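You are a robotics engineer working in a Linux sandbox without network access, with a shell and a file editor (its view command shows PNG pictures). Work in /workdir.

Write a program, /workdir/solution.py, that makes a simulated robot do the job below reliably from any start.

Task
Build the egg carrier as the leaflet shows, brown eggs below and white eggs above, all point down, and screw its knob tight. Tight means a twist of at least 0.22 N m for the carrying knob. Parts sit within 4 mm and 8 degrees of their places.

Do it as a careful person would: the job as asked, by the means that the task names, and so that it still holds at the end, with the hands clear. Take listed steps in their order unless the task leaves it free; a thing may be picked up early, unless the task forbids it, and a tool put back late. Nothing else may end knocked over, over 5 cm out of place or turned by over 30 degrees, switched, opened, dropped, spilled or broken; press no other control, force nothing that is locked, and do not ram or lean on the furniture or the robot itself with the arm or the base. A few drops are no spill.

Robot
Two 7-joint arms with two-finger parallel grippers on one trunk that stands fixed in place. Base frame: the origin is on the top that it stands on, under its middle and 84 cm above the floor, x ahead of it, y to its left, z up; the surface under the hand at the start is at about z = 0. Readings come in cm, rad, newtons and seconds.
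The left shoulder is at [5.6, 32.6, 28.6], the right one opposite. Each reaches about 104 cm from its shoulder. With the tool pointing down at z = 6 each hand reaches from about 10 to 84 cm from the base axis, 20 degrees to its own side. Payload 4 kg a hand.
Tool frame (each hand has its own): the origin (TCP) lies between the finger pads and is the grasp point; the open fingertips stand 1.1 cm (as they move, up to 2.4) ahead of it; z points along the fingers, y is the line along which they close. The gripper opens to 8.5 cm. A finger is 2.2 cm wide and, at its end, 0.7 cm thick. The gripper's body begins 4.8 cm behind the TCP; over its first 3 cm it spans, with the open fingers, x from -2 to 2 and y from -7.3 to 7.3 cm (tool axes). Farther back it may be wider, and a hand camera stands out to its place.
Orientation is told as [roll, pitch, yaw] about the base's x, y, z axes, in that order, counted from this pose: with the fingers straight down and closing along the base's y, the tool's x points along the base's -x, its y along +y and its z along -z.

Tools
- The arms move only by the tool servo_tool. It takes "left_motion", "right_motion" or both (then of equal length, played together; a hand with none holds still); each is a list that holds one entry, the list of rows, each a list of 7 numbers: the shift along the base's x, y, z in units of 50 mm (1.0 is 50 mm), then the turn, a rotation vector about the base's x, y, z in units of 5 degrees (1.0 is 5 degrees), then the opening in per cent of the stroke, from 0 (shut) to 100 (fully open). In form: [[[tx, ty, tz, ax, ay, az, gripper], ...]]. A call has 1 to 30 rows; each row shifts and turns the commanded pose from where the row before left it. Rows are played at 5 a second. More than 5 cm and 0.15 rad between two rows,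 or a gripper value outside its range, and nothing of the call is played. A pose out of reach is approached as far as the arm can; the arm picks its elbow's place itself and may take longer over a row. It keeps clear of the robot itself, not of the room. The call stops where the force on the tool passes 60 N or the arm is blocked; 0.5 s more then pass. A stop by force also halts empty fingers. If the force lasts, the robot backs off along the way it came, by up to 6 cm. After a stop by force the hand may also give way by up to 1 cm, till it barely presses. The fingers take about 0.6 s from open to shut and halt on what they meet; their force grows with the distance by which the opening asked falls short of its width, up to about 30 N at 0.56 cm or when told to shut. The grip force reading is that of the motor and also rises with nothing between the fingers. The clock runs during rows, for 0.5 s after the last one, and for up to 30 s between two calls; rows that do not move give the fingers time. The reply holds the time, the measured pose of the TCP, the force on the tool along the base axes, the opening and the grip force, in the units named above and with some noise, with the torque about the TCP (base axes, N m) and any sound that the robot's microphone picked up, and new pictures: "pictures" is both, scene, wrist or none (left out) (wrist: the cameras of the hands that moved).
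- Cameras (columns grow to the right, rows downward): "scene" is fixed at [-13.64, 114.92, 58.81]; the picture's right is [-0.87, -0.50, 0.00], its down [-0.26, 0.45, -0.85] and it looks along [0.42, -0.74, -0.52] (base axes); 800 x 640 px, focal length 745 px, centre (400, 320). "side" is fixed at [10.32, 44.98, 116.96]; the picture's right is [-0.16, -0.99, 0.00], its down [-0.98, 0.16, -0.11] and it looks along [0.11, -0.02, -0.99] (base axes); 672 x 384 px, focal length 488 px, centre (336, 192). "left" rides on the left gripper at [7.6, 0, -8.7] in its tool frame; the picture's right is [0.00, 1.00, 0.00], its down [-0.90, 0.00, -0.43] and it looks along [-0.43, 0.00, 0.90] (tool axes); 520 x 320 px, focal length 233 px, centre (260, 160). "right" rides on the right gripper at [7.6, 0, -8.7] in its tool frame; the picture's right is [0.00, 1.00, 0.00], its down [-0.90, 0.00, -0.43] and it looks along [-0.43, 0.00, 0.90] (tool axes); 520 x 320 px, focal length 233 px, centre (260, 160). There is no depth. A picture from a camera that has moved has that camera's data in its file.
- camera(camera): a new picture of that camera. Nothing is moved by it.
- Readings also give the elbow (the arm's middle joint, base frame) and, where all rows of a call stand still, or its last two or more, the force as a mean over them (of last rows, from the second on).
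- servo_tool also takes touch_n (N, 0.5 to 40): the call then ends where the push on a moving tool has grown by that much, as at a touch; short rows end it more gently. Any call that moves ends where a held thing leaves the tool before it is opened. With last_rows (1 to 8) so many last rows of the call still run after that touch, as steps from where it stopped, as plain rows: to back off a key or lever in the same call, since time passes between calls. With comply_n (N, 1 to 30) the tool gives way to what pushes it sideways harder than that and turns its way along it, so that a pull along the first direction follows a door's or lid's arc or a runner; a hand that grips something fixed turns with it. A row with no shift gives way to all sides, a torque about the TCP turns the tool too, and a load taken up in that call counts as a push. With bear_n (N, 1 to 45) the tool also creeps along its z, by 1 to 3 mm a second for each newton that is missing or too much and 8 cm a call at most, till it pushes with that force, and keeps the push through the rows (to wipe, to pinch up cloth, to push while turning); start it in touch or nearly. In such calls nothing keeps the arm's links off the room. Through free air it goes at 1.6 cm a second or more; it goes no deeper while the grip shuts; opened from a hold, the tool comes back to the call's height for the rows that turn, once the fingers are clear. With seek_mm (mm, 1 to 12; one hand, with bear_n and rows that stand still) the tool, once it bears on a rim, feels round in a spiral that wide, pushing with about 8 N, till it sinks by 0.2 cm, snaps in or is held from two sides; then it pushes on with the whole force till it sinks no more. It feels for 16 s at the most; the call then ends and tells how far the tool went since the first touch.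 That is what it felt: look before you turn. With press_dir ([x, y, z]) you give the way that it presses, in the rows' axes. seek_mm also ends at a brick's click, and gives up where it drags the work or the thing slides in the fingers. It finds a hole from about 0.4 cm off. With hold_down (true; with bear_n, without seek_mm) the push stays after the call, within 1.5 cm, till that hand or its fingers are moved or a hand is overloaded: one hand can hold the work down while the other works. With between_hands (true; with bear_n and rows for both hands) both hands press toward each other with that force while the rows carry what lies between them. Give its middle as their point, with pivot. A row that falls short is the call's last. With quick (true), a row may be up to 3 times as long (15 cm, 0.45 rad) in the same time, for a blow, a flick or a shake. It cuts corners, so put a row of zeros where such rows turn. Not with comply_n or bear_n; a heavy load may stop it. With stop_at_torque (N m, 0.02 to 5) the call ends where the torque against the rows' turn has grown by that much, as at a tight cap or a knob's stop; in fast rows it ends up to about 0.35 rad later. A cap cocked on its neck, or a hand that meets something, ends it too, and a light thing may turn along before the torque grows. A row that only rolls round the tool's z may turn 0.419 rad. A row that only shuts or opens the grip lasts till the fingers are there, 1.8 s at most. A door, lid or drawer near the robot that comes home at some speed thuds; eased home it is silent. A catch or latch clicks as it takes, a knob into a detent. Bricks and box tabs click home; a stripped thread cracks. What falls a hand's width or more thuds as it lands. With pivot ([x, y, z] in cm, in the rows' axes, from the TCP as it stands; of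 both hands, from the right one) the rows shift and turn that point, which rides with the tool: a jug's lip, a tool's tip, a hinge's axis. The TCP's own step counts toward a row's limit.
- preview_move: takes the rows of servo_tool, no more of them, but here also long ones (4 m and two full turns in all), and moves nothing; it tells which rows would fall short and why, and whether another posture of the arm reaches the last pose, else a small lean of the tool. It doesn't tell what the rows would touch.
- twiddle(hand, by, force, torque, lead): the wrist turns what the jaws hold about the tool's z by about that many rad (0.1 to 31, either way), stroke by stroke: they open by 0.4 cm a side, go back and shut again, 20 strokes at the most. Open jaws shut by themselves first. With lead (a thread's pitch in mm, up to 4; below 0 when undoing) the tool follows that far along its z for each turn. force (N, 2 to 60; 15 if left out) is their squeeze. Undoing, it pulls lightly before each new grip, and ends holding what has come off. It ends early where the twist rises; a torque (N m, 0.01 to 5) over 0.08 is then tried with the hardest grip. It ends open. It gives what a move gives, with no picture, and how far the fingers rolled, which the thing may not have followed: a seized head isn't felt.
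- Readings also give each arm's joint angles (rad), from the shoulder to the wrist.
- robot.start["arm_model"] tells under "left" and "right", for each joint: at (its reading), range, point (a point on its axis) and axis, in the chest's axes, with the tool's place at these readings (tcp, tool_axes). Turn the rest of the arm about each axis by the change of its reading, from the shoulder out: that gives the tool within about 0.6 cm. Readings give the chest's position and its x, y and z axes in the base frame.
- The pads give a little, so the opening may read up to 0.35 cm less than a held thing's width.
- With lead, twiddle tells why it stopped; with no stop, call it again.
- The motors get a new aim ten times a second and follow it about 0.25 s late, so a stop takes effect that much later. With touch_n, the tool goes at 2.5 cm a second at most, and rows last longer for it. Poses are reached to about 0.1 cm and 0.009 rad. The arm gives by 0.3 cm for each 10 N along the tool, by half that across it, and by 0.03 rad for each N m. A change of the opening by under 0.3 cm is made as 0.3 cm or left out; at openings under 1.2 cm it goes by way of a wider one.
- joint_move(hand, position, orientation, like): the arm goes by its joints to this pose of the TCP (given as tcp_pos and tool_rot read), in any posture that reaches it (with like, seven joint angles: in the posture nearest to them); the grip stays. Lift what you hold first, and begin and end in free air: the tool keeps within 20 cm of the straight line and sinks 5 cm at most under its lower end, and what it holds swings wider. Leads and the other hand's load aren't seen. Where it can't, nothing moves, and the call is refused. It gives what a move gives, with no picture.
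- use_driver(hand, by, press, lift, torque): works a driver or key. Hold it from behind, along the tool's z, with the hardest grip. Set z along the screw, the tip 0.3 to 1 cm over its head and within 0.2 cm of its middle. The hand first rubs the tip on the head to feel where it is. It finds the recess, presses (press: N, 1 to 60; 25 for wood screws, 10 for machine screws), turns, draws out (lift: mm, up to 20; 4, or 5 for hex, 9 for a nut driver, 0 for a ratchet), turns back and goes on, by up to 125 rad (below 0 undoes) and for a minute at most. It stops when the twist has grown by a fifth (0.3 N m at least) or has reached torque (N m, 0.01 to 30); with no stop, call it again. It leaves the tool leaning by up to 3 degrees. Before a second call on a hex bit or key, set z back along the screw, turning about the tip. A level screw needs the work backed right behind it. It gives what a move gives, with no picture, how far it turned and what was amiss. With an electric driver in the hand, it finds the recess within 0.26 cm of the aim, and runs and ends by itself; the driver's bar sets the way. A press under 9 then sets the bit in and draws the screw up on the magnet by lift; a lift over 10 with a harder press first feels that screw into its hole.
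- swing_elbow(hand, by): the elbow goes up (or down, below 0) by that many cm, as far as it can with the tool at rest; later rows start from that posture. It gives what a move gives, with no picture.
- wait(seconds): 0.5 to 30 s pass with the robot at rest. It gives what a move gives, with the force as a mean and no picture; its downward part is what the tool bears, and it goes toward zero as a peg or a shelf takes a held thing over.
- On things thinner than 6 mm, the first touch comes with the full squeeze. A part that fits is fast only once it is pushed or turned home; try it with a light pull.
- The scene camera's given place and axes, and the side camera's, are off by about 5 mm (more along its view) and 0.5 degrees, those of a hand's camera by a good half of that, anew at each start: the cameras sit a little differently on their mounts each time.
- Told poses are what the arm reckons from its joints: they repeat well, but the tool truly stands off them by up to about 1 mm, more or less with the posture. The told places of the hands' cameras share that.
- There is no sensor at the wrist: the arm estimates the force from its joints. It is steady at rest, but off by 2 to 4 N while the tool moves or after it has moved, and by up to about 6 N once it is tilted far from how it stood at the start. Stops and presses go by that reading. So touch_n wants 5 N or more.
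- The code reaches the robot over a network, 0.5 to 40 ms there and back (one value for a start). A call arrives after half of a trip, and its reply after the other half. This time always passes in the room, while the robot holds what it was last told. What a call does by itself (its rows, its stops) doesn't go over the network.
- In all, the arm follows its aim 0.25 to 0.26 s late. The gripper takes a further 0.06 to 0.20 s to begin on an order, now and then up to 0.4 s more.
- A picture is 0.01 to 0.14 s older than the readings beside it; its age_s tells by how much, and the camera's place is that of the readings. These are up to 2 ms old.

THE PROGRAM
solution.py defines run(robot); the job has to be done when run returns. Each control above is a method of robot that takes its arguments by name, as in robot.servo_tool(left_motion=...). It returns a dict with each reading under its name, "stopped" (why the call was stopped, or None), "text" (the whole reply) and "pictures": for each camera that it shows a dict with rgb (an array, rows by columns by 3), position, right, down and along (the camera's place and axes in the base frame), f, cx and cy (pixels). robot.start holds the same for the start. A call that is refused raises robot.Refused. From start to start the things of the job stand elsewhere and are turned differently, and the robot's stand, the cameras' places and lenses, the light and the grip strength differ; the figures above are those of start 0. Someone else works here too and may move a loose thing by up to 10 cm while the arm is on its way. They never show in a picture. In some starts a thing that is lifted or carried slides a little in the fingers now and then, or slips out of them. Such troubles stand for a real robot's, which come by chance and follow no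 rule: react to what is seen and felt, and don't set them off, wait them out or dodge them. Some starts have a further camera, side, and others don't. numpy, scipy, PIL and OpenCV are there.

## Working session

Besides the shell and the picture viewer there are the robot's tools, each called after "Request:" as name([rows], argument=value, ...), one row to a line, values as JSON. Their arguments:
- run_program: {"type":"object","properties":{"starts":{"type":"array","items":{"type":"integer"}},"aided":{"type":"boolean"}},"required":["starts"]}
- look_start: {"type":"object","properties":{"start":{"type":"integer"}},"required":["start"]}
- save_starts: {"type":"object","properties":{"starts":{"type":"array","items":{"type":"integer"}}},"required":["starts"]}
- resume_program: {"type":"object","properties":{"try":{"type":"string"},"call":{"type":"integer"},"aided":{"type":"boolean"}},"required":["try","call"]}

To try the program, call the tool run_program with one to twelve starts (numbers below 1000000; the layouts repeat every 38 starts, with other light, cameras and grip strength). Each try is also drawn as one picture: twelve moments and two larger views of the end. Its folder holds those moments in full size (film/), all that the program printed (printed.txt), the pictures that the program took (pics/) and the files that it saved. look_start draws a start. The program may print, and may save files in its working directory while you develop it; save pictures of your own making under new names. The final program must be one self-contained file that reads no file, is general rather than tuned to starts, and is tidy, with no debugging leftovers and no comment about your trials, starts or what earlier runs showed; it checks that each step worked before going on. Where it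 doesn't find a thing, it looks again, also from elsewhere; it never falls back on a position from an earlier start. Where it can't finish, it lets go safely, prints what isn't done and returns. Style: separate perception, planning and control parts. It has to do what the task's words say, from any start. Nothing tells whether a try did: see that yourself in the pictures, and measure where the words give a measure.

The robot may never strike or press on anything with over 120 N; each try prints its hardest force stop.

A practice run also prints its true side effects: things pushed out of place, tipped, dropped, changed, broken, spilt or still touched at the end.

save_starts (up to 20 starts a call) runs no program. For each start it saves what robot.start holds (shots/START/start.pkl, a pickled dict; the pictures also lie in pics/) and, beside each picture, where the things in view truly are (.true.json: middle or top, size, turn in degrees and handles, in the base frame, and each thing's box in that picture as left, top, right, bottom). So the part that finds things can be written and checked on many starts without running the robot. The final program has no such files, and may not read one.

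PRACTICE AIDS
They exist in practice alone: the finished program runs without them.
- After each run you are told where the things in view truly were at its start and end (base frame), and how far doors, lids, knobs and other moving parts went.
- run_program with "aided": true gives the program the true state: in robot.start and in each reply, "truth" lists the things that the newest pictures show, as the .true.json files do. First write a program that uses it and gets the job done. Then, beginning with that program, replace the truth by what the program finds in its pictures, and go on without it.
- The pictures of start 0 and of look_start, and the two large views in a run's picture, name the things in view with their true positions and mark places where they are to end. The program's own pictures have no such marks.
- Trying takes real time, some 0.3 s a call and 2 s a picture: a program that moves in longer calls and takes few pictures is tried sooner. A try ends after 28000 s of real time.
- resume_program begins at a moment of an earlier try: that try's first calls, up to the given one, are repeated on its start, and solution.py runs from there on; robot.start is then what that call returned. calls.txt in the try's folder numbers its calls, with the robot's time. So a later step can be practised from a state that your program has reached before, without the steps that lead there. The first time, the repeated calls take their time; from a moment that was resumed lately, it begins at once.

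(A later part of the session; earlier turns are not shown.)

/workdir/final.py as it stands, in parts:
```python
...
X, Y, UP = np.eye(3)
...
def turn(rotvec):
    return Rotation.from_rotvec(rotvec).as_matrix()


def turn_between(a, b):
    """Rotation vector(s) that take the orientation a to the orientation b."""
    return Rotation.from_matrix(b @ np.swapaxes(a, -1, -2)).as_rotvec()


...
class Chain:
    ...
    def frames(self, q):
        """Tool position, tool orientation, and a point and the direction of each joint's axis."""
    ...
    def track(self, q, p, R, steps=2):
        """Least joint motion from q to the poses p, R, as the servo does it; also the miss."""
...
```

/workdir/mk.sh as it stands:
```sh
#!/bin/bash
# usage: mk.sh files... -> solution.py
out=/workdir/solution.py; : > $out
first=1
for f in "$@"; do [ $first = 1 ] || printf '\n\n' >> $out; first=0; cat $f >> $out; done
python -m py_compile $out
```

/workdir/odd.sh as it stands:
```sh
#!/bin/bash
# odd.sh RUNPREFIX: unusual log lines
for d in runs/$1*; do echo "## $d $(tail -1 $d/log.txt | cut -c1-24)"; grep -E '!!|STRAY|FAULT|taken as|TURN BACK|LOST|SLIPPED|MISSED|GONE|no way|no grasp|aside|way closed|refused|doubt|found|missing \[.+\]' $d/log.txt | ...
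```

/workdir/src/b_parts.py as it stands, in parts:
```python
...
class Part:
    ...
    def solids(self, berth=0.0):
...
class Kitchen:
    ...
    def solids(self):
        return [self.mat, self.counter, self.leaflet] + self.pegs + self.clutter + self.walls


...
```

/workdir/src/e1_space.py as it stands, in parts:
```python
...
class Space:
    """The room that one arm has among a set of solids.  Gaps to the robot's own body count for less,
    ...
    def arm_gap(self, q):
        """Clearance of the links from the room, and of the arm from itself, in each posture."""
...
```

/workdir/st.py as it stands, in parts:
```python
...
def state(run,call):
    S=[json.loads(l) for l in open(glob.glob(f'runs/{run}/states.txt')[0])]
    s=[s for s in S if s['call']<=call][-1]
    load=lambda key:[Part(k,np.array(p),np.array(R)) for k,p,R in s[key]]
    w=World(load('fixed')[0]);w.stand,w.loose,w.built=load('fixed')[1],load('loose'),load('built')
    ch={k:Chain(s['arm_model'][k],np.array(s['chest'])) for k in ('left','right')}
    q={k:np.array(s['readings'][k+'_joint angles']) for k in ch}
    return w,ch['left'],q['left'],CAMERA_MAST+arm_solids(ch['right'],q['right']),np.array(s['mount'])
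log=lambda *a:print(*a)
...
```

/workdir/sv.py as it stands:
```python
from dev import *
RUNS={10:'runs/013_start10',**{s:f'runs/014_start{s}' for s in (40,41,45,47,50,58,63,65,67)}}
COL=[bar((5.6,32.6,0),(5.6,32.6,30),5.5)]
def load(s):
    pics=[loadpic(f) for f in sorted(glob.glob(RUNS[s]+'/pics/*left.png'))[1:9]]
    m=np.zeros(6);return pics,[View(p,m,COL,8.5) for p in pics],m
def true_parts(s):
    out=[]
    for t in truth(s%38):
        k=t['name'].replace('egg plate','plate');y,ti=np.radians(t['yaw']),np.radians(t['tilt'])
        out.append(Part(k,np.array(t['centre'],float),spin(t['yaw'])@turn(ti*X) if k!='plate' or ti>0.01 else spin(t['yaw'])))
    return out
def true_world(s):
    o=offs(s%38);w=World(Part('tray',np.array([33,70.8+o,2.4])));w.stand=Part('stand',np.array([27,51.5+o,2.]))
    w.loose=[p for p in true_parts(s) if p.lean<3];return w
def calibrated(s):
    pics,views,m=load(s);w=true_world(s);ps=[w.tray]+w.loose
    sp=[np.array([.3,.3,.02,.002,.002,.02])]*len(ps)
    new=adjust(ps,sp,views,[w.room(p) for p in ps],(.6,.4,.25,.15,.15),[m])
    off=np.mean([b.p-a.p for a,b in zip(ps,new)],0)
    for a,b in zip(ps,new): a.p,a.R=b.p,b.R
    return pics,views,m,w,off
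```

View /workdir/runs/025_start245/film.png

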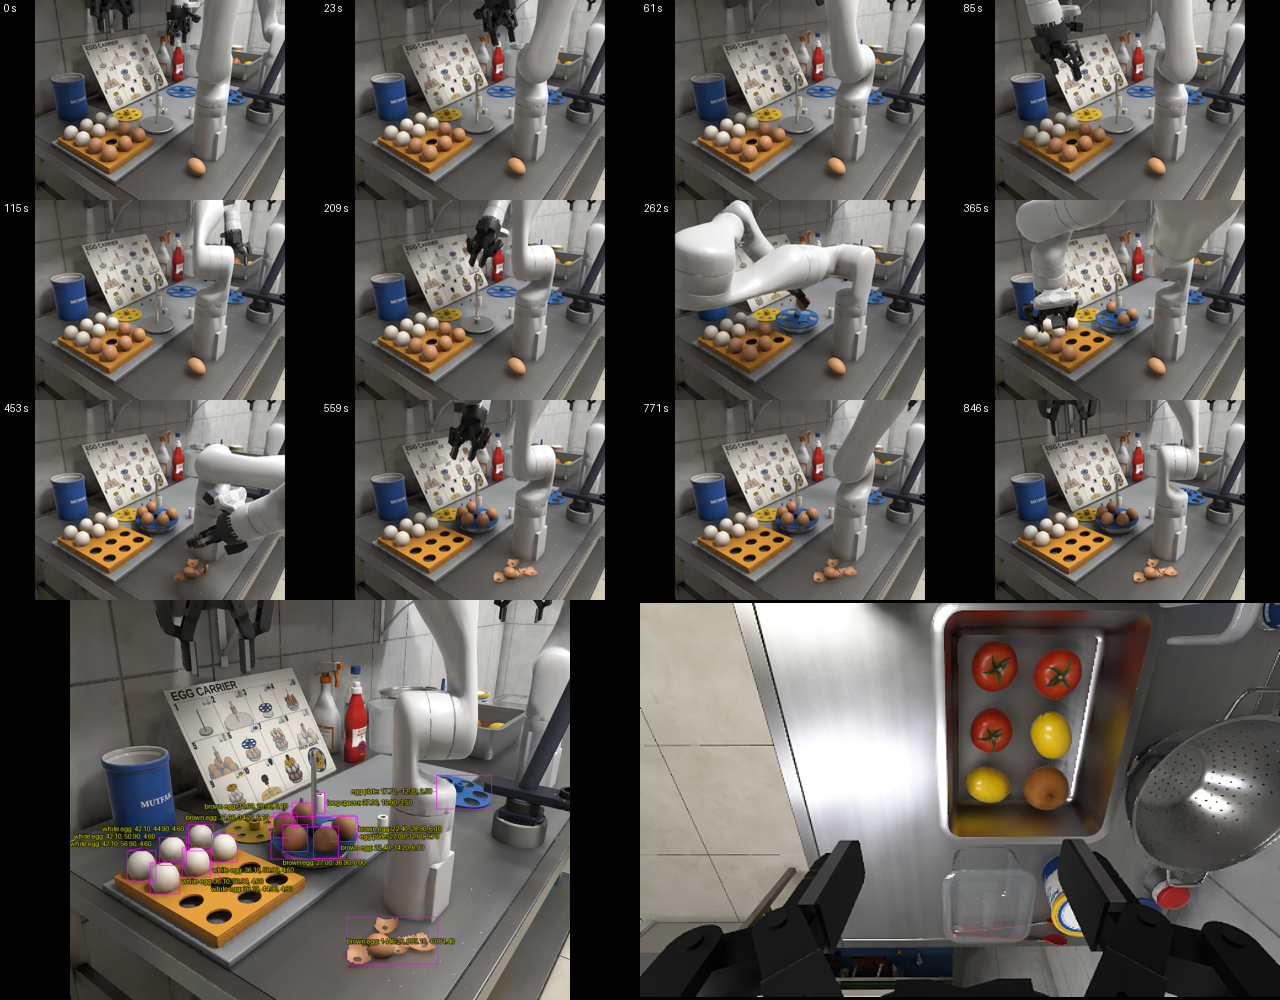

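```bash
cd /workdir && sed -n 119,131p runs/025_start245/log.txt | cut -c1-260; sed -n 255,266p runs/025_start245/calls.txt | cut -c1-300; echo; grep -H -B4 "SLIPPED" runs/02[0-5]*/log.txt | grep -v "locate\|options" | cut -c1-200
```

```text
[237 p46 t407 c63] == PLACE brown egg [27.   26.27  6.17]
[253 p49 t432 c64]   examined brown egg [ 3.7  44.12  2.11] lean 83.9 (err [0.1  0.02 0.01] true 81) was [ 3.59 44.18  2.06] 74.13 presence 0.81 misfit 0.33
[253 p49 t432 c73]   options [15.17 15.3  15.47 15.98]
[253 p49 t432 c73]   take brown egg [ 3.7  44.12  2.11] lean 83.9 (err [0.1  0.02 0.01] true 81) 4 to brown egg [29.13 13.1   3.52] lean 80.0
[256 p50 t445 c73]   locate brown egg [ 3.67 44.13  2.11] lean 83.9 (err [0.07 0.03 0.01] true 81) moved [-0.03  0.02 -0.  ] presence 0.79
[259 p51 t450 c73]   locate brown egg [ 3.68 44.07  2.12] lean 83.9 (err [ 0.08 -0.03  0.02] true 81) moved [-0.01 -0.05  0.01] presence 0.83
[260 p51 t451 c73]   gripped 4.2 tool lean 51.22 q [-0.33 -1.8   1.71  2.32  0.95  1.44  1.4 ]
[261 p51 t453 c73]   !!TEXT heard: crash
[261 p51 t453 c73]     arm [ 3.23 44.21 11.28] [-0.   -0.02 -0.04] F [0.5, 0.5, 3.2] T [ 0.05  0.2  -0.1 ] w 3.92 | stopped in row 6 (left hand): the held thing left the tool; the commanded pose is now the measured one 
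[261 p51 t453 c73]   loose in hand 3.92 3.88 stopped in row 6 (left hand): the held thing left the tool; the commanded pose is now the measured one
[262 p51 t454 c73]   SLIPPED [ 3.24 44.21 11.26] 3.6
[262 p51 t454 c73]   LOST [ 3.24 44.21 11.26]
[279 p54 t479 c74]   slid tray [33.22 50.98  2.54] by [-0.03  0.04 -0.  ] presence 0.8
255 444.6 s joint_move
256 444.6 s camera
257 445.9 s servo_tool
258 450.2 s servo_tool
259 450.2 s camera
260 451.2 s servo_tool
261 452.8 s servo_tool
262 454.0 s servo_tool
263 455.1 s servo_tool
264 455.9 s servo_tool
265 457.5 s joint_move
266 459.0 s joint_move

runs/021_start116/log.txt-[57 p17 t167 c40]   gripped 2.07 tool lean 45.26 q [1.51 0.94 0.01 1.66 0.71 1.15 0.51]
runs/021_start116/log.txt-[60 p17 t172 c41]     arm [27.29 19.72 26.93] [ 0.18 -0.76  1.07] F [2.4, 0.0, -0.3] T [-0.1   0.4   0.06] w 0.0 | stopped (left hand): the held thing left the tool; the comm
runs/021_start116/log.txt:[60 p17 t172 c41]   SLIPPED [27.29 19.72 26.93] 0.0 stopped (left hand): the held thing left the tool; the commanded pose is now the measured one
--
runs/021_start123/log.txt-[162 p43 t322 c47]   gripped 4.28 tool lean 15.01 q [-1.63  0.98 -1.05  1.81  1.24  1.18  0.83]
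runs/021_start123/log.txt-[163 p43 t324 c47]     arm [24.23 76.68 13.22] [-0.01  0.02 -0.25] F [0.8, 1.3, -0.3] T [-0.19  0.04 -0.15] w 3.89 | stopped in row 5 (left hand): the held thing left the too
runs/021_start123/log.txt:[163 p43 t324 c47]   SLIPPED [24.23 76.68 13.22] 3.89 stopped in row 5 (left hand): the held thing left the tool; the commanded pose is now the measured one
--
runs/021_start123/log.txt-[288 p76 t556 c65]   gripped 2.11 tool lean 37.7 q [-1.8  -1.1  -2.04  1.97 -1.26  1.65 -0.02]
runs/021_start123/log.txt-[289 p76 t557 c65]     arm [19.63 -1.83 10.25] [-0.04  0.   -1.75] F [0.7, 2.2, -0.1] T [-0.02 -0.28  0.21] w 0.0 | stopped in row 4 (left hand): the held thing left the tool
runs/021_start123/log.txt:[289 p76 t557 c65]   SLIPPED [19.63 -1.83 10.25] 0.0 stopped in row 4 (left hand): the held thing left the tool; the commanded pose is now the measured one
--
runs/021_start124/log.txt-[416 p110 t900 c142]   gripped 4.24 tool lean 37.59 q [-0.94  0.73 -0.06  2.04 -0.63  0.9   2.72]
runs/021_start124/log.txt-[417 p110 t902 c142]     arm [35.69 45.33 13.32] [ 0.   -0.02  0.02] F [1.9, 3.1, 0.6] T [-0.38  0.45 -0.35] w 3.81 | stopped in row 5 (left hand): the held thing left the to
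runs/021_start124/log.txt:[417 p110 t902 c142]   SLIPPED [35.69 45.33 13.32] 3.81 stopped in row 5 (left hand): the held thing left the tool; the commanded pose is now the measured one
--
runs/021_start124/log.txt-[657 p177 t1395 c191]   gripped 2.11 tool lean 37.41 q [ 1.3   1.04  1.06  2.08 -0.39  0.59 -1.45]
runs/021_start124/log.txt-[658 p177 t1396 c191]     arm [42.28 28.44  9.9 ] [-0.04 -0.01 -2.09] F [1.2, 1.0, -0.1] T [-0.01  0.01  0.07] w 0.0 | stopped in row 4 (left hand): the held thing left the t
runs/021_start124/log.txt:[658 p177 t1396 c191]   SLIPPED [42.28 28.44  9.9 ] 0.0 stopped in row 4 (left hand): the held thing left the tool; the commanded pose is now the measured one
--
runs/021_start126/log.txt-[56 p17 t147 c37]   gripped 2.12 tool lean 44.92 q [ 0.94  0.94 -0.55  1.97  0.8   1.29 -0.14]
runs/021_start126/log.txt-[58 p17 t151 c38]     arm [24.59 15.24 12.95] [ -2.83 -10.57 -17.35] F [0.1, -0.8, 0.4] T [0.02 0.07 0.22] w 0.0 | stopped (left hand): the held thing left the tool; the comm
runs/021_start126/log.txt:[58 p17 t151 c38]   SLIPPED [24.59 15.24 12.95] 0.0 stopped (left hand): the held thing left the tool; the commanded pose is now the measured one
--
runs/021_start126/log.txt-[110 p31 t246 c46]   gripped 4.28 tool lean 15.13 q [-0.41  0.63  0.81  2.24 -1.    0.85 -0.37]
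runs/021_start126/log.txt-[111 p31 t248 c46]     arm [29.78 54.91 13.55] [-0.04 -0.02  0.03] F [-0.5, -0.2, -3.0] T [ 0.01 -0.22 -0.16] w 3.89 | stopped in row 5 (left hand): the held thing left the t
runs/021_start126/log.txt:[111 p31 t248 c46]   SLIPPED [29.78 54.91 13.55] 3.89 stopped in row 5 (left hand): the held thing left the tool; the commanded pose is now the measured one
--
runs/021_start126/log.txt-[157 p44 t328 c52]   gripped 4.24 tool lean 22.46 q [-1.2   0.66  0.02  1.94 -0.3   0.9  -0.38]
runs/021_start126/log.txt-[158 p44 t329 c52]     arm [23.79 61.1  13.47] [-0.01 -0.03  0.01] F [-0.7, 0.8, -2.8] T [-0.3  -0.35  0.11] w 3.76 | stopped in row 5 (left hand): the held thing left the to
runs/021_start126/log.txt:[158 p44 t329 c52]   SLIPPED [23.79 61.1  13.47] 3.76 stopped in row 5 (left hand): the held thing left the tool; the commanded pose is now the measured one
--
runs/021_start126/log.txt-[474 p127 t970 c111]   gripped 1.99 tool lean 30.2 q [ 1.2   0.77  0.67  2.15 -1.83  0.72  2.23]
runs/021_start126/log.txt-[475 p127 t971 c111]     arm [37.16 -6.34 11.09] [ 0.05  0.1  -0.72] F [-1.7, -0.4, -1.7] T [-0.38 -0.55  0.17] w 0.0 | stopped in row 5 (left hand): the held thing left the 
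runs/021_start126/log.txt:[475 p127 t971 c111]   SLIPPED [37.16 -6.34 11.09] 0.0 stopped in row 5 (left hand): the held thing left the tool; the commanded pose is now the measured one
--
runs/021_start143/log.txt-[77 p22 t195 c41]   gripped 4.28 tool lean 37.47 q [ 0.87  0.78 -0.01  1.88  0.3   1.1   0.21]
runs/021_start143/log.txt-[78 p22 t197 c41]   !!TEXT heard: crash
runs/021_start143/log.txt-[78 p22 t197 c41]     arm [29.34 17.18 13.08] [-0.04 -0.02  0.1 ] F [-2.5, -1.4, -1.0] T [ 0.62 -0.27 -0.43] w 3.88 | stopped in row 5 (left hand): the held thing left the to
runs/021_start143/log.txt:[78 p22 t197 c41]   SLIPPED [29.34 17.18 13.08] 3.88 stopped in row 5 (left hand): the held thing left the tool; the commanded pose is now the measured one
--
runs/021_start143/log.txt-[229 p68 t539 c82]   !!PRESS hardest press of base, trunk or arm so far: 41 N
runs/021_start143/log.txt-[229 p68 t539 c82]   !!TEXT the left forearm leant on something, up to 48 N
runs/021_start143/log.txt-[229 p68 t539 c82]     arm [ 2.18 20.55 24.01] [ 18.15  -6.17 -19.84] F [-1.8, -0.6, -2.6] T [ 0.55  0.07 -0.31] w 4.12 | stopped (left hand): the arm was blocked (forearm on
runs/021_start143/log.txt-[229 p68 t539 c82]   no way 4 [ 0.25  1.38 -1.86  2.16  0.31  1.47  1.24] [ 1.35  0.91  0.    1.37  0.49  1.56 -2.55]
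runs/021_start143/log.txt:[234 p68 t557 c85]   SLIPPED [28.98 -2.59 12.99] 4.0 None
--
runs/023_start175/log.txt-[410 p78 t696 c68]   gripped 4.28 tool lean 22.69 q [-1.06  0.7  -0.07  1.84 -0.67  0.47 -1.54]
runs/023_start175/log.txt-[412 p78 t699 c69]     arm [41.72 67.42 17.33] [ 1.04  4.11 -3.58] F [-0.8, -0.1, 0.2] T [-0.17  0.03  0.06] w 3.68 | stopped (left hand): the held thing left the tool; the c
runs/023_start175/log.txt-[412 p78 t699 c69]   loose in hand 3.68 3.88 stopped (left hand): the held thing left the tool; the commanded pose is now the measured one
runs/023_start175/log.txt:[413 p78 t700 c69]   SLIPPED [41.59 67.47 17.16] 3.56
--
runs/023_start187/log.txt-[326 p64 t540 c64]   gripped 2.16 tool lean 30.2 q [1.19 0.98 0.01 1.28 0.52 1.15 0.89]
runs/023_start187/log.txt-[328 p64 t543 c64]     arm [39.72 -1.29 19.36] [ 1.79 -8.76 -4.97] F [0.8, 1.9, 0.8] T [-0.14  0.2  -0.28] w 0.0 | stopped (left hand): the held thing left the tool; the comm
runs/023_start187/log.txt-[328 p64 t543 c64]   loose in hand 0.0 0.0 stopped (left hand): the held thing left the tool; the commanded pose is now the measured one
runs/023_start187/log.txt:[328 p64 t543 c64]   SLIPPED [39.72 -1.29 19.36] 0.0
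--
runs/024_start196/log.txt-[344 p61 t587 c74]   gripped 4.19 tool lean 44.92 q [ 1.07  1.04  1.    2.2  -0.15  0.48  1.43]
runs/024_start196/log.txt-[345 p61 t588 c74]     arm [38.44 40.76 11.06] [-0.01 -0.02 -1.78] F [0.2, 0.2, -2.8] T [ 0.53  0.29 -0.1 ] w 3.92 | stopped in row 4 (left hand): the held thing left the too
runs/024_start196/log.txt-[345 p61 t588 c74]   loose in hand 3.92 3.88 stopped in row 4 (left hand): the held thing left the tool; the commanded pose is now the measured one
runs/024_start196/log.txt:[346 p61 t589 c74]   SLIPPED [38.45 40.76 11.06] 3.6
--
runs/025_start245/log.txt-[260 p51 t451 c73]   gripped 4.2 tool lean 51.22 q [-0.33 -1.8   1.71  2.32  0.95  1.44  1.4 ]
runs/025_start245/log.txt-[261 p51 t453 c73]   !!TEXT heard: crash
runs/025_start245/log.txt-[261 p51 t453 c73]     arm [ 3.23 44.21 11.28] [-0.   -0.02 -0.04] F [0.5, 0.5, 3.2] T [ 0.05  0.2  -0.1 ] w 3.92 | stopped in row 6 (left hand): the held thing left the tool
runs/025_start245/log.txt-[261 p51 t453 c73]   loose in hand 3.92 3.88 stopped in row 6 (left hand): the held thing left the tool; the commanded pose is now the measured one
runs/025_start245/log.txt:[262 p51 t454 c73]   SLIPPED [ 3.24 44.21 11.26] 3.6
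```

```bash
cd /workdir && ./odd.sh 025_start228 190 90; ./odd.sh 025_start215 190 30; ./odd.sh 025_start230 190 30
```

```text
## runs/025_start228 [1482 p272 t2785 c334]  
[63 p10 t109 c40] mount [-0.32 -0.16  0.29 -0.21  0.05  0.11] missing ['knob']
[114 p21 t234 c61]   taken as seen
[408 p74 t729 c109]   taken as seen
[552 p101 t958 c129]   MISSED 5.24
[552 p101 t958 c129]   LOST [24.45 13.37  3.17]
[568 p104 t985 c131] found 13.0 ['white egg [24.57 12.78  3.65] lean 100.6'] missing ['knob']
[590 p107 t1026 c133] found 22.0 [] missing ['knob']
[632 p115 t1099 c146] doubt knob [29.87 64.92  5.25] lean 180.0 0.51
[653 p118 t1144 c147] doubt knob [29.91 70.53  5.17] lean 165.4 0.29
[672 p121 t1176 c149] doubt knob [35.47 76.12  5.25] lean 0.0 0.17
[689 p124 t1204 c149] found None [] missing ['knob']
[719 p132 t1254 c167] found None [] missing ['knob']
[742 p137 t1307 c176]   MISSED 3.91
[742 p137 t1307 c176]   LOST [24.38 13.16  2.96]
[758 p140 t1332 c178] found 13.0 ['white egg [24.71 12.99  3.81] lean 125.7'] missing ['knob']
[780 p143 t1369 c180] found 22.0 [] missing ['knob']
[818 p151 t1434 c191] found None [] missing ['knob']
[868 p159 t1527 c203] found None [] missing ['knob']
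[885 p164 t1565 c212]   MISSED 5.24
[885 p164 t1565 c212]   LOST [24.61 13.14  3.47]
[900 p167 t1589 c213] found 13.0 ['white egg [24.63 13.28  3.21] lean 124.2'] missing ['knob']
[921 p170 t1626 c216] found 22.0 [] missing ['knob']
[959 p178 t1691 c229] doubt knob [29.79 76.78  4.61] lean 88.7 0.33
[980 p181 t1734 c230] found None [] missing ['knob']
[1032 p189 t1826 c243] found None [] missing ['knob']
[1049 p194 t1864 c251]   MISSED 3.91
[1049 p194 t1864 c251]   LOST [24.45 13.23  3.06]
[1065 p197 t1890 c253] found 13.0 ['white egg [24.43 13.32  3.25] lean 139.7'] missing ['knob']
[1086 p200 t1926 c256] found 22.0 [] missing ['knob']
[1124 p208 t1991 c269] doubt knob [29.8  76.81  4.63] lean 89.9 0.33
[1145 p211 t2035 c270] doubt knob [13.2  82.12  1.8 ] lean 90.0 0.22
[1162 p214 t2063 c270] found None [] missing ['knob']
[1203 p222 t2132 c283] found None [] missing ['knob']
[1226 p227 t2180 c290]   MISSED 3.91
[1226 p227 t2180 c290]   LOST [24.43 13.18  3.17]
[1242 p230 t2205 c292] doubt white egg [24.34 13.37  3.53] lean 62.7 0.44
[1262 p233 t2240 c293] found 13.0 ['knob [23.9  13.41  3.2 ] lean 0.0'] missing ['white egg']
[1280 p236 t2273 c296] found 22.0 [] missing ['white egg']
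[1330 p244 t2360 c305] found None ['white egg [46.47 51.18  4.25] lean 0.0 (err [0.07 0.08 0.05] true 0)'] missing []
[1424 p260 t2527 c327]   taken as seen
[1455 p265 t2576 c332]   !!TEXT the left tool went since the first touch: [-0.02, -0.08, -0.51]
## runs/025_start215 [491 p93 t813 c102]   ta
[70 p12 t148 c40]   MISSED 3.29
[70 p12 t148 c40]   LOST [38.3  35.82  2.4 ]
[88 p15 t178 c42] found 13.0 ['short spacer [31.06 31.84  2.4 ] lean 0.0 (err [-0.14  0.04  0.  ] true 0)'] missing []
[134 p23 t260 c49]   taken as seen
[325 p61 t552 c71]   taken as seen
## runs/025_start230 [745 p125 t1440 c132]   
[68 p10 t117 c42] doubt long spacer [47.06 12.68  3.49] lean 0.0 0.45
[132 p21 t252 c52]   taken as seen
[378 p62 t654 c79]   taken as seen
[676 p112 t1145 c125]     way closed -0.36 3.0 1.36
[676 p112 t1145 c125]   no way 3 [ 1.34 -0.95  1.6   1.81  0.13  1.47 -0.9 ] [1.73 0.41 1.03 1.93 0.16 1.42 0.85]
[683 p113 t1156 c126]   taken as seen
[728 p122 t1224 c130]   !!PRESS hardest press of base, trunk or arm so far: 69 N
[728 p122 t1224 c130]   !!TEXT the left upper arm leant on something, up to 69 N
[729 p122 t1286 c130]   !!TEXT the left upper arm leant on something, up to 58 N
[731 p122 t1368 c130]   !!TEXT the left upper arm leant on something, up to 68 N
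[732 p122 t1420 c130]   !!TEXT the left upper arm leant on something, up to 44 N
```

```bash
cd /workdir && grep -n "PLACE knob" -A40 runs/025_start230/log.txt | cut -c1-230; grep -l "PRESS" runs/02[3-5]*/log.txt; cat runs/025_start230/printed.txt | head; ls runs/025_start230/film
```

```text
296:[693 p115 t1168 c126] == PLACE knob [27.11 21.48 22.16]
297-[693 p115 t1168 c129]   options [2.72]
298-[693 p115 t1168 c129]   take knob [ 43.35 -20.64   3.19] lean 0.0 4 to goal
299-[699 p116 t1180 c129]   locate knob [ 43.24 -20.57   3.2 ] lean 0.0 moved [-0.12  0.07  0.  ] presence 0.77
300-[702 p117 t1185 c129]   locate knob [ 43.15 -20.47   3.19] lean 0.0 moved [-0.17  0.15 -0.  ] presence 0.66
301-[703 p117 t1186 c129]   gripped 3.6 tool lean 22.69 q [ 1.41  0.95  0.55  1.44 -0.26  0.58  2.47]
302-[709 p118 t1196 c129]   in hand knob [27.09 21.63 24.1 ] lean 0.1 slid [ 0.   -0.02  0.27] [ 0.   -0.01  0.  ] presence 0.67 misfit 0.31 0.31
303-[709 p118 t1196 c129]   stand 0.71
304-[709 p118 t1196 c129]   hover tool lean 22.65 q [ 1.78  0.33  1.3   1.94 -0.02  1.38  0.85]
305-[712 p119 t1198 c129]   built knob [27.09 21.51 22.2 ] lean 0.1 off [-0.02  0.03 -0.11] presence 0.59 1
306-[713 p119 t1200 c129]     arm [27.33 20.32 24.03] [-0.1   0.05  0.66] F [-2.1, 0.8, 0.1] T [ 0.23 -0.16  0.01] w 3.6 | stopped in row 5 touch, as far along as the tool got 
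307-[714 p119 t1201 c129]     arm [27.34 20.32 24.04] [-0.09  0.05  0.67] F [-5.0, 1.4, 1.7] T [ 0.25 -0.14 -0.01] w 3.6 | stopped in row 3 touch, as far along as the tool got 
308-[714 p119 t1201 c129]   seated -0.13 tool off plan [-0.09  0.05 -0.02]
309-[717 p120 t1203 c129]   built knob [27.11 21.52 22.06] lean 0.3 off [ 0.    0.05 -0.09] presence 0.57 1
310-[721 p121 t1208 c130]   locate knob [27.17 21.49 22.15] lean 1.4 moved [ 0.06  0.01 -0.  ] presence 0.71
311-[724 p122 t1212 c130]   locate knob [27.1  21.44 22.15] lean 1.2 moved [-0.03 -0.04 -0.01] presence 0.74
312-[725 p122 t1213 c130]   gripped 3.6 tool lean 0.29 q [ 1.76 -0.26  1.05  2.18  0.25  1.1   1.  ]
313-[726 p122 t1215 c130]     arm [27.07 21.47 24.44] [-0.05 -0.01  0.28] F [-2.1, -0.4, 0.3] T [ 0.03 -0.13 -0.01] w 3.6 | stopped in row 3 touch, as far along as the tool got 
314-[727 p122 t1216 c130]     arm [27.07 21.47 24.44] [-0.05 -0.01  0.28] F [-1.9, 0.0, 0.1] T [-0.07 -0.09 -0.03] w 3.6 | stopped in row 3 touch, as far along as the tool got 
315-[727 p122 t1216 c130]   knob on [-0.04 -0.01  2.28]
316-[728 p122 t1224 c130]   !!PRESS hardest press of base, trunk or arm so far: 69 N
317-[728 p122 t1224 c130]   !!TEXT the left upper arm leant on something, up to 69 N
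318-[728 p122 t1224 c130]     arm [27.21 21.91 24.6 ] None F [-4.0, -6.2, -0.6] T [-0.06  0.18 -0.02] w 3.6 | the arm was blocked (upper arm on something outside); the commanded pose is now the measured one fingers rolled: 2.496 s
319-[729 p122 t1286 c130]   !!TEXT the left upper arm leant on something, up to 58 N
320-[729 p122 t1286 c130]     arm [27.15 21.32 24.43] None F [-0.7, -0.4, -0.6] T [ 0.15 -0.15  0.05] w 5.3 | None fingers rolled: 12.497 strokes: 5
321-[730 p122 t1350 c130]     arm [27.19 21.37 24.48] None F [-1.3, 0.1, 0.0] T [ 0.16 -0.26  0.05] w 5.3 | None fingers rolled: 12.497 strokes: 5
322-[731 p122 t1368 c130]   !!TEXT the left upper arm leant on something, up to 68 N
323-[731 p122 t1368 c130]     arm [27.45 21.99 24.66] None F [-3.7, -5.8, -1.1] T [-0.01  0.03 -0.06] w 3.57 | the arm was blocked (upper arm on something outside); the commanded pose is now the measured one fingers rolled: 2.723 
324-[732 p122 t1420 c130]   !!TEXT the left upper arm leant on something, up to 44 N
325-[732 p122 t1420 c130]     arm [27.31 21.35 24.6 ] None F [-1.8, -1.2, -0.7] T [ 0.31 -0.31 -0.03] w 5.27 | the twist at the wrist rose to the torque asked for fingers rolled: 6.51 strokes: 5
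326-[734 p123 t1421 c130]   built knob [27.17 21.44 21.71] lean 4.2 off [ 0.06 -0.03  0.3 ] presence 0.62 1
327-[745 p125 t1440 c131]   built short spacer [27.11 21.48  3.62] lean 0.0 (err [-0.29  0.08  0.02] true 0) off [0. 0. 0.] presence 0.5 3
328-[745 p125 t1440 c131]   built plate [27.11 21.48  5.72] lean 0.0 yaw 31.3 (err [-0.29  0.08  0.02] true 0 yaw 34.0) off [-0. -0.  0.] presence 0.26 3
329-[745 p125 t1440 c131]   built brown egg [22.46 24.01  6.17] lean 0.3 (err [-0.14  0.31  0.17] true 0) off [-0.   -0.01  0.01] presence 0.22 3
330-[745 p125 t1440 c131]   built brown egg [31.76 18.93  6.17] lean 0.0 (err [-0.44 -0.17  0.17] true 2) off [0. 0. 0.] presence 0.5 3
331-[745 p125 t1440 c131]   built brown egg [26.99 26.78  6.17] lean 0.0 (err [-0.01  0.08  0.17] true 2) off [0. 0. 0.] presence 0.5 3
332-[745 p125 t1440 c131]   built brown egg [27.23 16.18  6.17] lean 0.0 (err [-0.57  0.08  0.17] true 1) off [0. 0. 0.] presence 0.5 3
333-[745 p125 t1440 c131]   built brown egg [22.58 18.73  6.17] lean 0.0 (err [-0.52  0.33  0.17] true 3) off [0. 0. 0.] presence 0.5 3
334-[745 p125 t1440 c131]   built brown egg [31.94 24.55  6.07] lean 1.7 (err [0.14 0.15 0.07] true 5) off [ 0.3   0.32 -0.09] presence 0.5 3
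335-[745 p125 t1440 c132]   built long spacer [27.11 21.48  8.92] lean 0.0 off [0. 0. 0.] presence 0.5 3
336-[745 p125 t1440 c132]   built plate [27.22 21.52 11.89] lean 4.4 yaw 31.9 (err [-0.18  0.12 -0.21] true 0 yaw 34.0) off [ 0.12  0.04 -0.23] presence 0.54 3
runs/025_start230/log.txt
00_0s.png
01_38s.png
02_87s.png
03_158s.png
04_219s.png
05_346s.png
06_475s.png
07_725s.png
08_849s.png
09_995s.png
10_1286s.png
11_1444s.png
```

View /workdir/runs/025_start230/film.png

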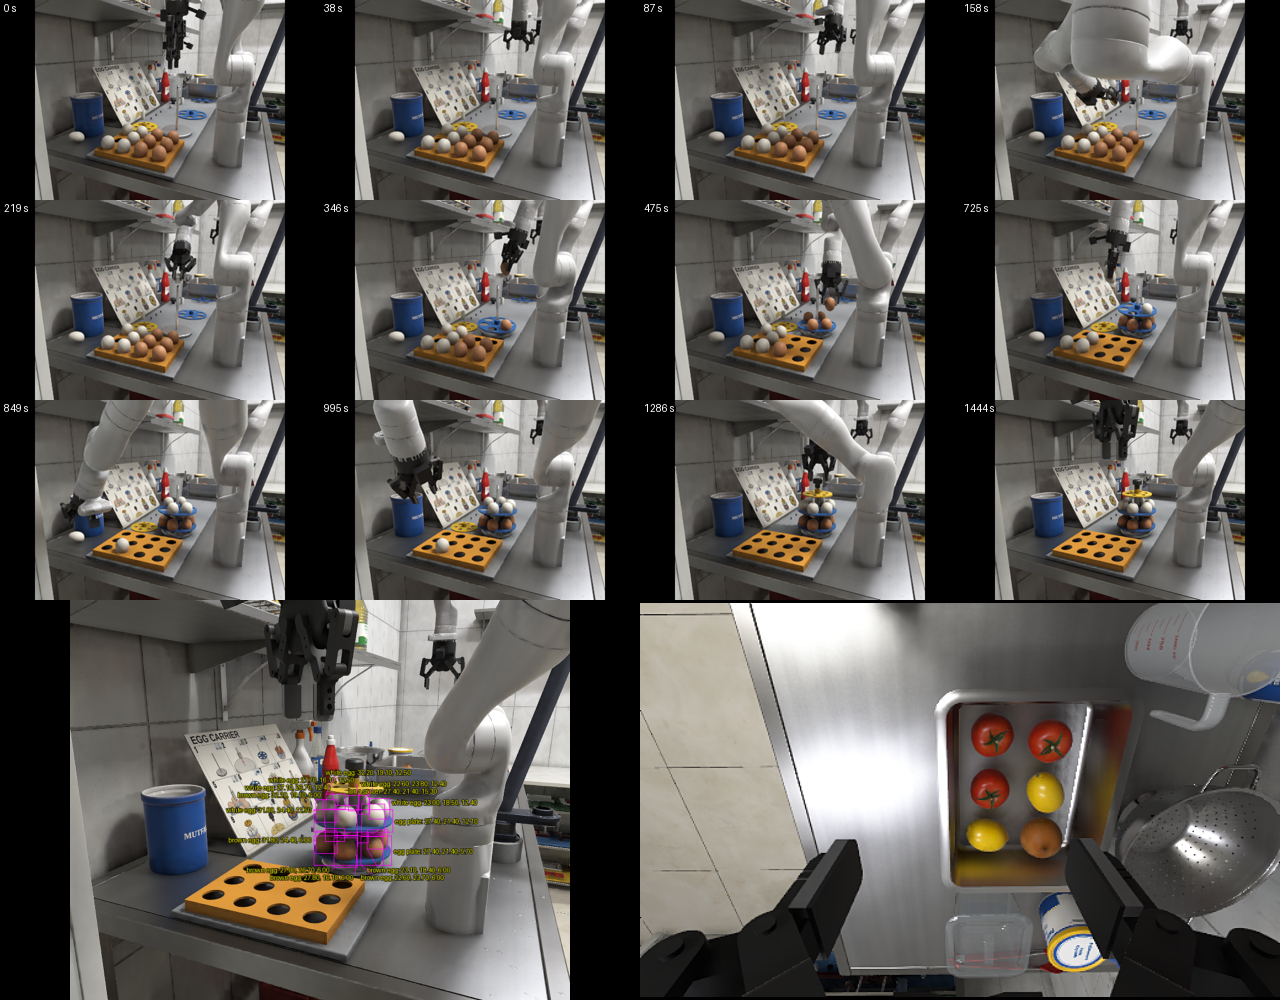

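```bash
cd /workdir && cat > t48.py <<'EOF'
from st import *
import re
for run in sorted(glob.glob('runs/02[345]*')):
    try: L=open(run+'/log.txt').read().split('\n')
    except: continue
    i=[k for k,l in enumerate(L) if 'knob on' in l]
    if not i: continue
    g=[l for l in L[:i[-1]] if 'gripped' in l][-1];q0=np.array(re.search(r'q \[([^\]]*)\]',g)[1].split(),float)
    call=int(re.match(r'\[(\d+)',L[i[-1]])[1]);n=int(re.search(r' p(\d+)',L[i[-1]])[1])
    s=[s for s in map(json.loads,open(run+'/snaps.txt')) if s['n']>n][0];q1=np.array(s['q'])
    w,ch,q,fx,m=state(run[5:],call);sp=Space(ch,w.kitchen.solids()+fx)
    el=lambda q:ch.frames(q)[2][0,3]-w.kitchen.origin
    R0,R1=ch.frames(np.array([q0,q1]))[1]
    rolled=sum(float(x) for x in re.findall(r'rolled: ([\d.]+)','\n'.join(L[i[-1]:])))
    print(run[-3:],'y0',round(w.kitchen.origin[1]),q0,'->',q1,'el',el(q0).round(),el(q1).round(),'gap',sp.arm_gap(np.array([q0,q1])),'roll',turn_between(R0,R1)[2].round(2),round(rolled,1))
EOF
python t48.py; sed -n 726,734p runs/025_start230/calls.txt; python - <<'EOF'
import json
s=json.loads(open('/workdir/runs/025_start230/states.txt').readline());print(s['arm_model']['left']['range'])
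EOF
```

```text
155 y0 71 [-0.45  0.45  0.9   1.65 -0.36  1.21  2.48] -> [-1.03  0.31  0.06  1.54 -0.01  1.26  1.81] el [ -5. -30.  66.] [-15. -27.  69.] gap [3. 3.] roll 0.32 38.1
160 y0 52 [-2.65 -0.6  -1.27  2.06 -0.6   1.32 -2.59] -> [-2.58 -0.57 -1.16  1.96 -0.55  1.45  0.25] el [ -0. -31.  63.] [ -2. -32.  64.] gap [3. 3.] roll -2.88 38.3
171 y0 31 [-1.5  -0.49 -1.03  2.19 -0.41  1.25  1.71] -> [ 0.08 -0.21 -0.02  2.1   0.02  1.25  0.56] el [-23. -19.  65.] [-30.   3.  70.] gap [3. 3.] roll 0.38 38.0
173 y0 71 [-1.07  0.35  0.01  1.64  0.01  1.14  1.85] -> [-1.53  0.38 -0.67  1.53  0.26  1.29  1.3 ] el [-14. -25.  68.] [-21. -23.  68.] gap [3. 3.] roll 0.3 38.3
175 y0 52 [-0.69  0.01  0.04  2.07  0.    1.05  2.56] -> [-0.34 -0.04  0.35  1.96  0.03  1.23 -1.07] el [-21. -18.  71.] [-23. -19.  71.] gap [3. 3.] roll -2.7 38.1
178 y0 62 [-1.79  0.4  -1.14  1.83  0.38  1.18 -1.04] -> [-1.62  0.26 -0.85  1.71  0.2   1.3   2.06] el [-25. -14.  68.] [-22. -19.  69.] gap [3. 3.] roll -2.91 38.3
179 y0 51 [-2.63 -0.54 -1.31  2.05 -0.55  1.29 -0.3 ] -> [-2.76 -0.76 -1.09  1.92 -0.65  1.64  0.32] el [ -2. -30.  64.] [  6. -30.  59.] gap [3.   1.15] roll -0.38 37.9
187 y0 31 [ 1.13 -0.3   0.8   2.24  0.25  1.13  1.62] -> [ 1.04 -0.35  0.65  2.13  0.25  1.28  1.25] el [-25.  13.  69.] [-28.  14.  68.] gap [3. 3.] roll 0.34 38.3
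188 y0 41 [-0.34 -0.11  0.02  2.18  0.03  1.08  0.86] -> [-0.14 -0.17  0.17  2.07  0.06  1.25  0.42] el [-25.  -9.  70.] [-28.  -9.  70.] gap [3. 3.] roll 0.38 38.1
189 y0 52 [-2.56 -0.23 -1.58  2.04 -0.24  1.1   2.14] -> [-2.21 -0.18 -1.28  1.95 -0.16  1.22  1.85] el [-13. -25.  69.] [-17. -26.  70.] gap [3. 3.] roll 0.18 38.3
195 y0 51 [-2.56 -0.28 -1.52  2.04 -0.3   1.13 -0.92] -> [-2.63 -0.62 -1.16  1.93 -0.56  1.49  0.52] el [-11. -26.  69.] [  0. -31.  62.] gap [3. 3.] roll -1.02 38.4
196 y0 51 [-2.66 -0.6  -1.28  2.04 -0.59  1.33 -2.6 ] -> [-2.69 -0.69 -1.15  1.91 -0.59  1.56  0.18] el [  0. -30.  63.] [  3. -31.  61.] gap [3. 3.] roll -2.72 38.0
201 y0 31 [ 0.07 -0.16  0.01  2.22  0.    1.08  0.46] -> [ 0.15 -0.22  0.06  2.11  0.02  1.25  0.87] el [-27.   3.  70.] [-29.   3.  70.] gap [3. 3.] roll -0.45 37.9
205 y0 52 [-2.64 -0.56 -1.31  2.04 -0.56  1.3  -0.56] -> [-2.65 -0.65 -1.15  1.94 -0.58  1.51  0.46] el [ -2. -31.  64.] [  1. -32.  62.] gap [3. 3.] roll -0.93 38.6
206 y0 51 [-2.56 -0.28 -1.51  2.04 -0.31  1.13 -1.17] -> [-2.34 -0.23 -1.32  1.94 -0.23  1.26  1.38] el [-11. -26.  69.] [-15. -26.  69.] gap [3. 3.] roll -2.64 38.1
208 y0 52 [-2.58 -0.23 -1.58  2.04 -0.26  1.11  1.9 ] -> [-2.53  0.1  -1.86  1.95  0.1   1.2   1.83] el [-13. -25.  69.] [-25. -18.  71.] gap [3. 3.] roll -0.42 37.9
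212 y0 32 [-1.61 -0.58 -1.    2.19 -0.49  1.32 -0.75] -> [ 0.22 -0.2   0.14  2.1   0.02  1.26  1.92] el [-21. -22.  63.] [-29.   4.  70.] gap [3. 3.] roll 2.71 37.9
214 y0 52 [-2.58 -0.22 -1.59  2.04 -0.25  1.12  2.4 ] -> [-2.67 -0.63 -1.17  1.93 -0.58  1.52  0.66] el [-14. -25.  70.] [  1. -31.  62.] gap [3. 3.] roll 2.26 38.4
218 y0 52 [-2.64 -0.55 -1.32  2.04 -0.55  1.29 -0.05] -> [-2.78 -0.8  -1.05  1.93 -0.67  1.67 -0.26] el [ -2. -30.  64.] [  7. -30.  57.] gap [ 3.   -0.21] roll 0.5 38.1
220 y0 31 [ 0.08 -0.16  0.01  2.22  0.    1.08  0.72] -> [ 0.09 -0.23 -0.02  2.11  0.03  1.24  0.49] el [-27.   3.  70.] [-30.   3.  70.] gap [3. 3.] roll 0.18 38.3
223 y0 52 [-2.6  -0.22 -1.61  2.04 -0.25  1.11  2.41] -> [-2.62 -0.64 -1.13  1.95 -0.58  1.5   0.52] el [-13. -25.  70.] [  1. -32.  62.] gap [3. 3.] roll 2.41 38.4
221 y0 71 [-1.08  0.36 -0.    1.61 -0.    1.16 -1.28] -> [-1.46  0.37 -0.57  1.52  0.23  1.29  1.2 ] el [-15. -25.  68.] [-20. -23.  68.] gap [3. 3.] roll -2.7 38.0
224 y0 31 [ 1.18 -0.31  0.85  2.24  0.26  1.13 -1.25] -> [ 1.19 -0.36  0.78  2.11  0.26  1.32  1.6 ] el [-25.  13.  69.] [-26.  15.  68.] gap [3. 3.] roll -2.89 38.3
228 y0 52 [ 0.91 -0.27  1.41  2.1   0.3   1.1   0.09] -> [ 1.26 -0.84  1.03  2.    0.71  1.64  2.18] el [-27. -10.  69.] [-30.  11.  57.] gap [3. 3.] roll -2.81 38.1
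229 y0 31 [ 1.16 -0.3   0.84  2.24  0.25  1.13  1.9 ] -> [ 1.03 -0.35  0.7   2.13  0.21  1.28  1.27] el [-25.  13.  69.] [-28.  14.  68.] gap [3. 3.] roll 0.66 38.0
230 y0 22 [ 1.76 -0.26  1.05  2.18  0.25  1.1   1.  ] -> [ 1.75 -0.33  0.93  2.07  0.29  1.28  1.45] el [-19.  21.  69.] [-19.  24.  69.] gap [3. 3.] roll -0.55 36.7
235 y0 51 [-2.57 -0.22 -1.59  2.04 -0.24  1.11  2.4 ] -> [-2.7  -0.73 -1.09  1.94 -0.63  1.58  0.36] el [-13. -25.  70.] [  4. -31.  60.] gap [3.   2.78] roll 2.67 37.9
237 y0 52 [-2.6  -0.23 -1.6   2.04 -0.26  1.12  2.16] -> [-2.24 -0.18 -1.31  1.94 -0.16  1.23  1.89] el [-13. -25.  69.] [-17. -26.  70.] gap [3. 3.] roll 0.14 38.3
238 y0 31 [ 1.19 -0.32  0.85  2.24  0.27  1.13  0.82] -> [ 1.02 -0.33  0.68  2.12  0.21  1.28  1.38] el [-25.  14.  69.] [-27.  13.  68.] gap [3. 3.] roll -0.49 37.9
241 y0 51 [-0.69  0.01  0.04  2.07  0.    1.05  0.73] -> [-0.38 -0.04  0.32  1.97  0.02  1.22  1.16] el [-21. -18.  71.] [-23. -18.  71.] gap [3. 3.] roll -0.46 37.9
248 y0 52 [-2.58 -0.29 -1.52  2.04 -0.32  1.13 -1.16] -> [-2.34 -0.21 -1.36  1.94 -0.2   1.25  1.58] el [-11. -27.  69.] [-15. -26.  70.] gap [3. 3.] roll -2.89 38.3
726 1214.6 s servo_tool
727 1215.7 s servo_tool
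728 1223.6 s twiddle
729 1286.0 s twiddle
730 1349.5 s twiddle
731 1368.5 s twiddle
732 1420.2 s twiddle
733 1421.3 s servo_tool
734 1421.3 s camera
[[-3.05433, 3.05433], [-2.19911, 2.19911], [-3.05433, 3.05433], [0.03491, 2.53073], [-3.05433, 3.05433], [-2.04204, 2.04204], [-3.05433, 3.05433]]
```

View /workdir/runs/025_start230/film/10_1286s.png

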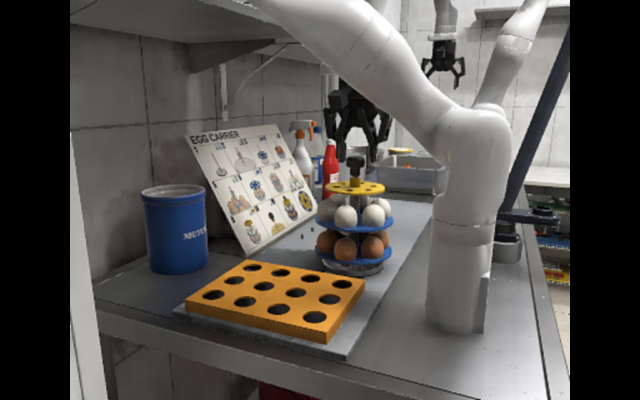

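```bash
cd /workdir && cat > t49.py <<'EOF'
from st import *
for run,q0 in (('025_start230',[1.76,-0.26,1.05,2.18,0.25,1.1,1.]),('024_start218',[-2.64,-0.55,-1.32,2.04,-0.55,1.29,-0.05]),('024_start220',[ 0.08,-0.16,0.01,2.22,0.,1.08,0.72]),('025_start241',[-0.69,0.01,0.04,2.07,0.,1.05,0.73])):
    w,ch,q,fx,m=state(run,9999);sp=Space(ch,w.kitchen.solids()+fx);print(run)
    for sg in (1,-1):
        q=np.array([q0]);p,R,_,_=ch.frames(q)
        for k in range(1,26):
            q,miss=ch.track(q,p,R@turn(sg*0.1*k*UP))
            if k%5==0: print('  ',sg*k/10,q[0],(ch.frames(q)[2][0,3]-w.kitchen.origin).round(),sp.arm_gap(q))
EOF
python t49.py; cat rs.py; ls exp | head -30
```

```text
025_start230
   0.5 [ 1.92 -0.35  1.12  2.18  0.34  1.13  1.36] [-16.  24.  68.] [3.]
   1.0 [ 2.08 -0.47  1.14  2.18  0.45  1.2   1.68] [-12.  27.  66.] [3.]
   1.5 [ 2.21 -0.61  1.12  2.18  0.56  1.29  2.  ] [-7. 30. 63.] [3.]
   2.0 [ 2.34 -0.74  1.07  2.18  0.65  1.41  2.32] [-2. 31. 60.] [3.]
   2.5 [ 2.45 -0.88  1.01  2.18  0.71  1.54  2.65] [ 4. 31. 56.] [1.78]
   -0.5 [ 1.61 -0.21  0.96  2.18  0.19  1.08  0.59] [-21.  20.  70.] [3.]
   -1.0 [ 1.49 -0.18  0.87  2.18  0.15  1.08  0.14] [-22.  18.  70.] [3.]
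   -1.5 [ 1.39 -0.16  0.8   2.18  0.12  1.07 -0.32] [-22.  18.  70.] [3.]
   -2.0 [ 1.31 -0.14  0.73  2.17  0.1   1.07 -0.8 ] [-23.  17.  70.] [3.]
   -2.5 [ 1.24 -0.13  0.67  2.17  0.09  1.07 -1.28] [-23.  17.  70.] [3.]
024_start218
   0.5 [-2.59 -0.41 -1.42  2.04 -0.43  1.19  0.27] [ -7. -29.  67.] [3.]
   1.0 [-2.57 -0.27 -1.54  2.04 -0.29  1.12  0.58] [-12. -26.  69.] [3.]
   1.5 [-2.62 -0.16 -1.7   2.04 -0.17  1.08  0.93] [-15. -23.  70.] [3.]
   2.0 [-2.71 -0.11 -1.83  2.04 -0.11  1.07  1.36] [-17. -22.  70.] [3.]
   2.5 [-2.78 -0.09 -1.92  2.04 -0.09  1.07  1.82] [-17. -21.  70.] [3.]
   -0.5 [-2.7  -0.69 -1.23  2.04 -0.65  1.4  -0.39] [  3. -31.  61.] [3.]
   -1.0 [-2.77 -0.82 -1.14  2.04 -0.73  1.53 -0.74] [  8. -31.  57.] [-0.65]
   -1.5 [-2.85 -0.94 -1.05  2.04 -0.78  1.66 -1.11] [ 12. -29.  53.] [-4.58]
   -2.0 [-2.93 -1.06 -0.96  2.04 -0.82  1.79 -1.49] [ 15. -27.  49.] [-7.82]
   -2.5 [-3.02 -1.17 -0.86  2.05 -0.84  1.92 -1.87] [ 17. -24.  45.] [-7.6]
024_start220
   0.5 [ 0.15 -0.16  0.07  2.22  0.01  1.08  1.2 ] [-27.   3.  70.] [3.]
   1.0 [ 0.22 -0.16  0.12  2.22  0.02  1.08  1.69] [-27.   4.  70.] [3.]
   1.5 [ 0.29 -0.17  0.18  2.22  0.03  1.08  2.17] [-27.   4.  70.] [3.]
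   2.0 [ 0.36 -0.17  0.24  2.23  0.05  1.08  2.65] [-27.   5.  70.] [3.]
   2.5 [ 0.43 -0.18  0.31  2.23  0.06  1.08  3.13] [-27.   5.  70.] [3.]
   -0.5 [ 0.01 -0.16 -0.05  2.22 -0.01  1.08  0.24] [-27.   2.  70.] [3.]
   -1.0 [-0.05 -0.16 -0.1   2.22 -0.02  1.08 -0.25] [-27.   2.  70.] [3.]
   -1.5 [-0.12 -0.16 -0.16  2.22 -0.03  1.08 -0.73] [-27.   2.  70.] [3.]
   -2.0 [-0.19 -0.16 -0.22  2.21 -0.04  1.08 -1.21] [-27.   1.  70.] [3.]
   -2.5 [-0.26 -0.16 -0.28  2.21 -0.05  1.08 -1.7 ] [-28.   1.  70.] [3.]
025_start241
   0.5 [-0.69  0.01  0.04  2.07  0.    1.05  1.23] [-21. -18.  71.] [3.]
   1.0 [-0.7   0.01  0.03  2.07  0.    1.05  1.73] [-21. -17.  71.] [3.]
   1.5 [-0.7   0.01  0.03  2.07  0.    1.05  2.23] [-21. -17.  71.] [3.]
   2.0 [-0.71  0.01  0.02  2.07  0.    1.05  2.73] [-21. -17.  71.] [3.]
   2.5 [-0.71  0.01  0.02  2.07  0.    1.05  3.23] [-21. -17.  71.] [3.]
   -0.5 [-0.69  0.01  0.04  2.07 -0.    1.05  0.23] [-21. -18.  71.] [3.]
   -1.0 [-0.68  0.01  0.05  2.07 -0.    1.05 -0.27] [-21. -18.  71.] [3.]
   -1.5 [-0.68  0.01  0.05  2.07 -0.    1.05 -0.77] [-21. -18.  71.] [3.]
   -2.0 [-0.67  0.01  0.06  2.07 -0.    1.05 -1.27] [-21. -18.  71.] [3.]
   -2.5 [-0.67  0.01  0.06  2.07 -0.    1.05 -1.77] [-21. -18.  71.] [3.]
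"""rs.py RUN CALL: builds solution.py so that it resumes from the checkpoint of that call"""
import sys,json,subprocess,glob
subprocess.run('./mk.sh src/*.py',shell=True)
S=[json.loads(l) for l in open(glob.glob(f'runs/{sys.argv[1]}/states.txt')[0])]
s=[s for s in S if s['call']<=int(sys.argv[2])][-1]
t=open('solution.py').read().replace('RESUME = None  # DEV','RESUME = '+repr(s)+'  # DEV');open('solution.py','w').write(t);print('resume at call',s['call'],'built',len(s['built']))
arm.py
common.py
e1.py
e2.py
e3.py
e4.py
e5.py
fake.py
jm.py
knob.py
survey.py
```

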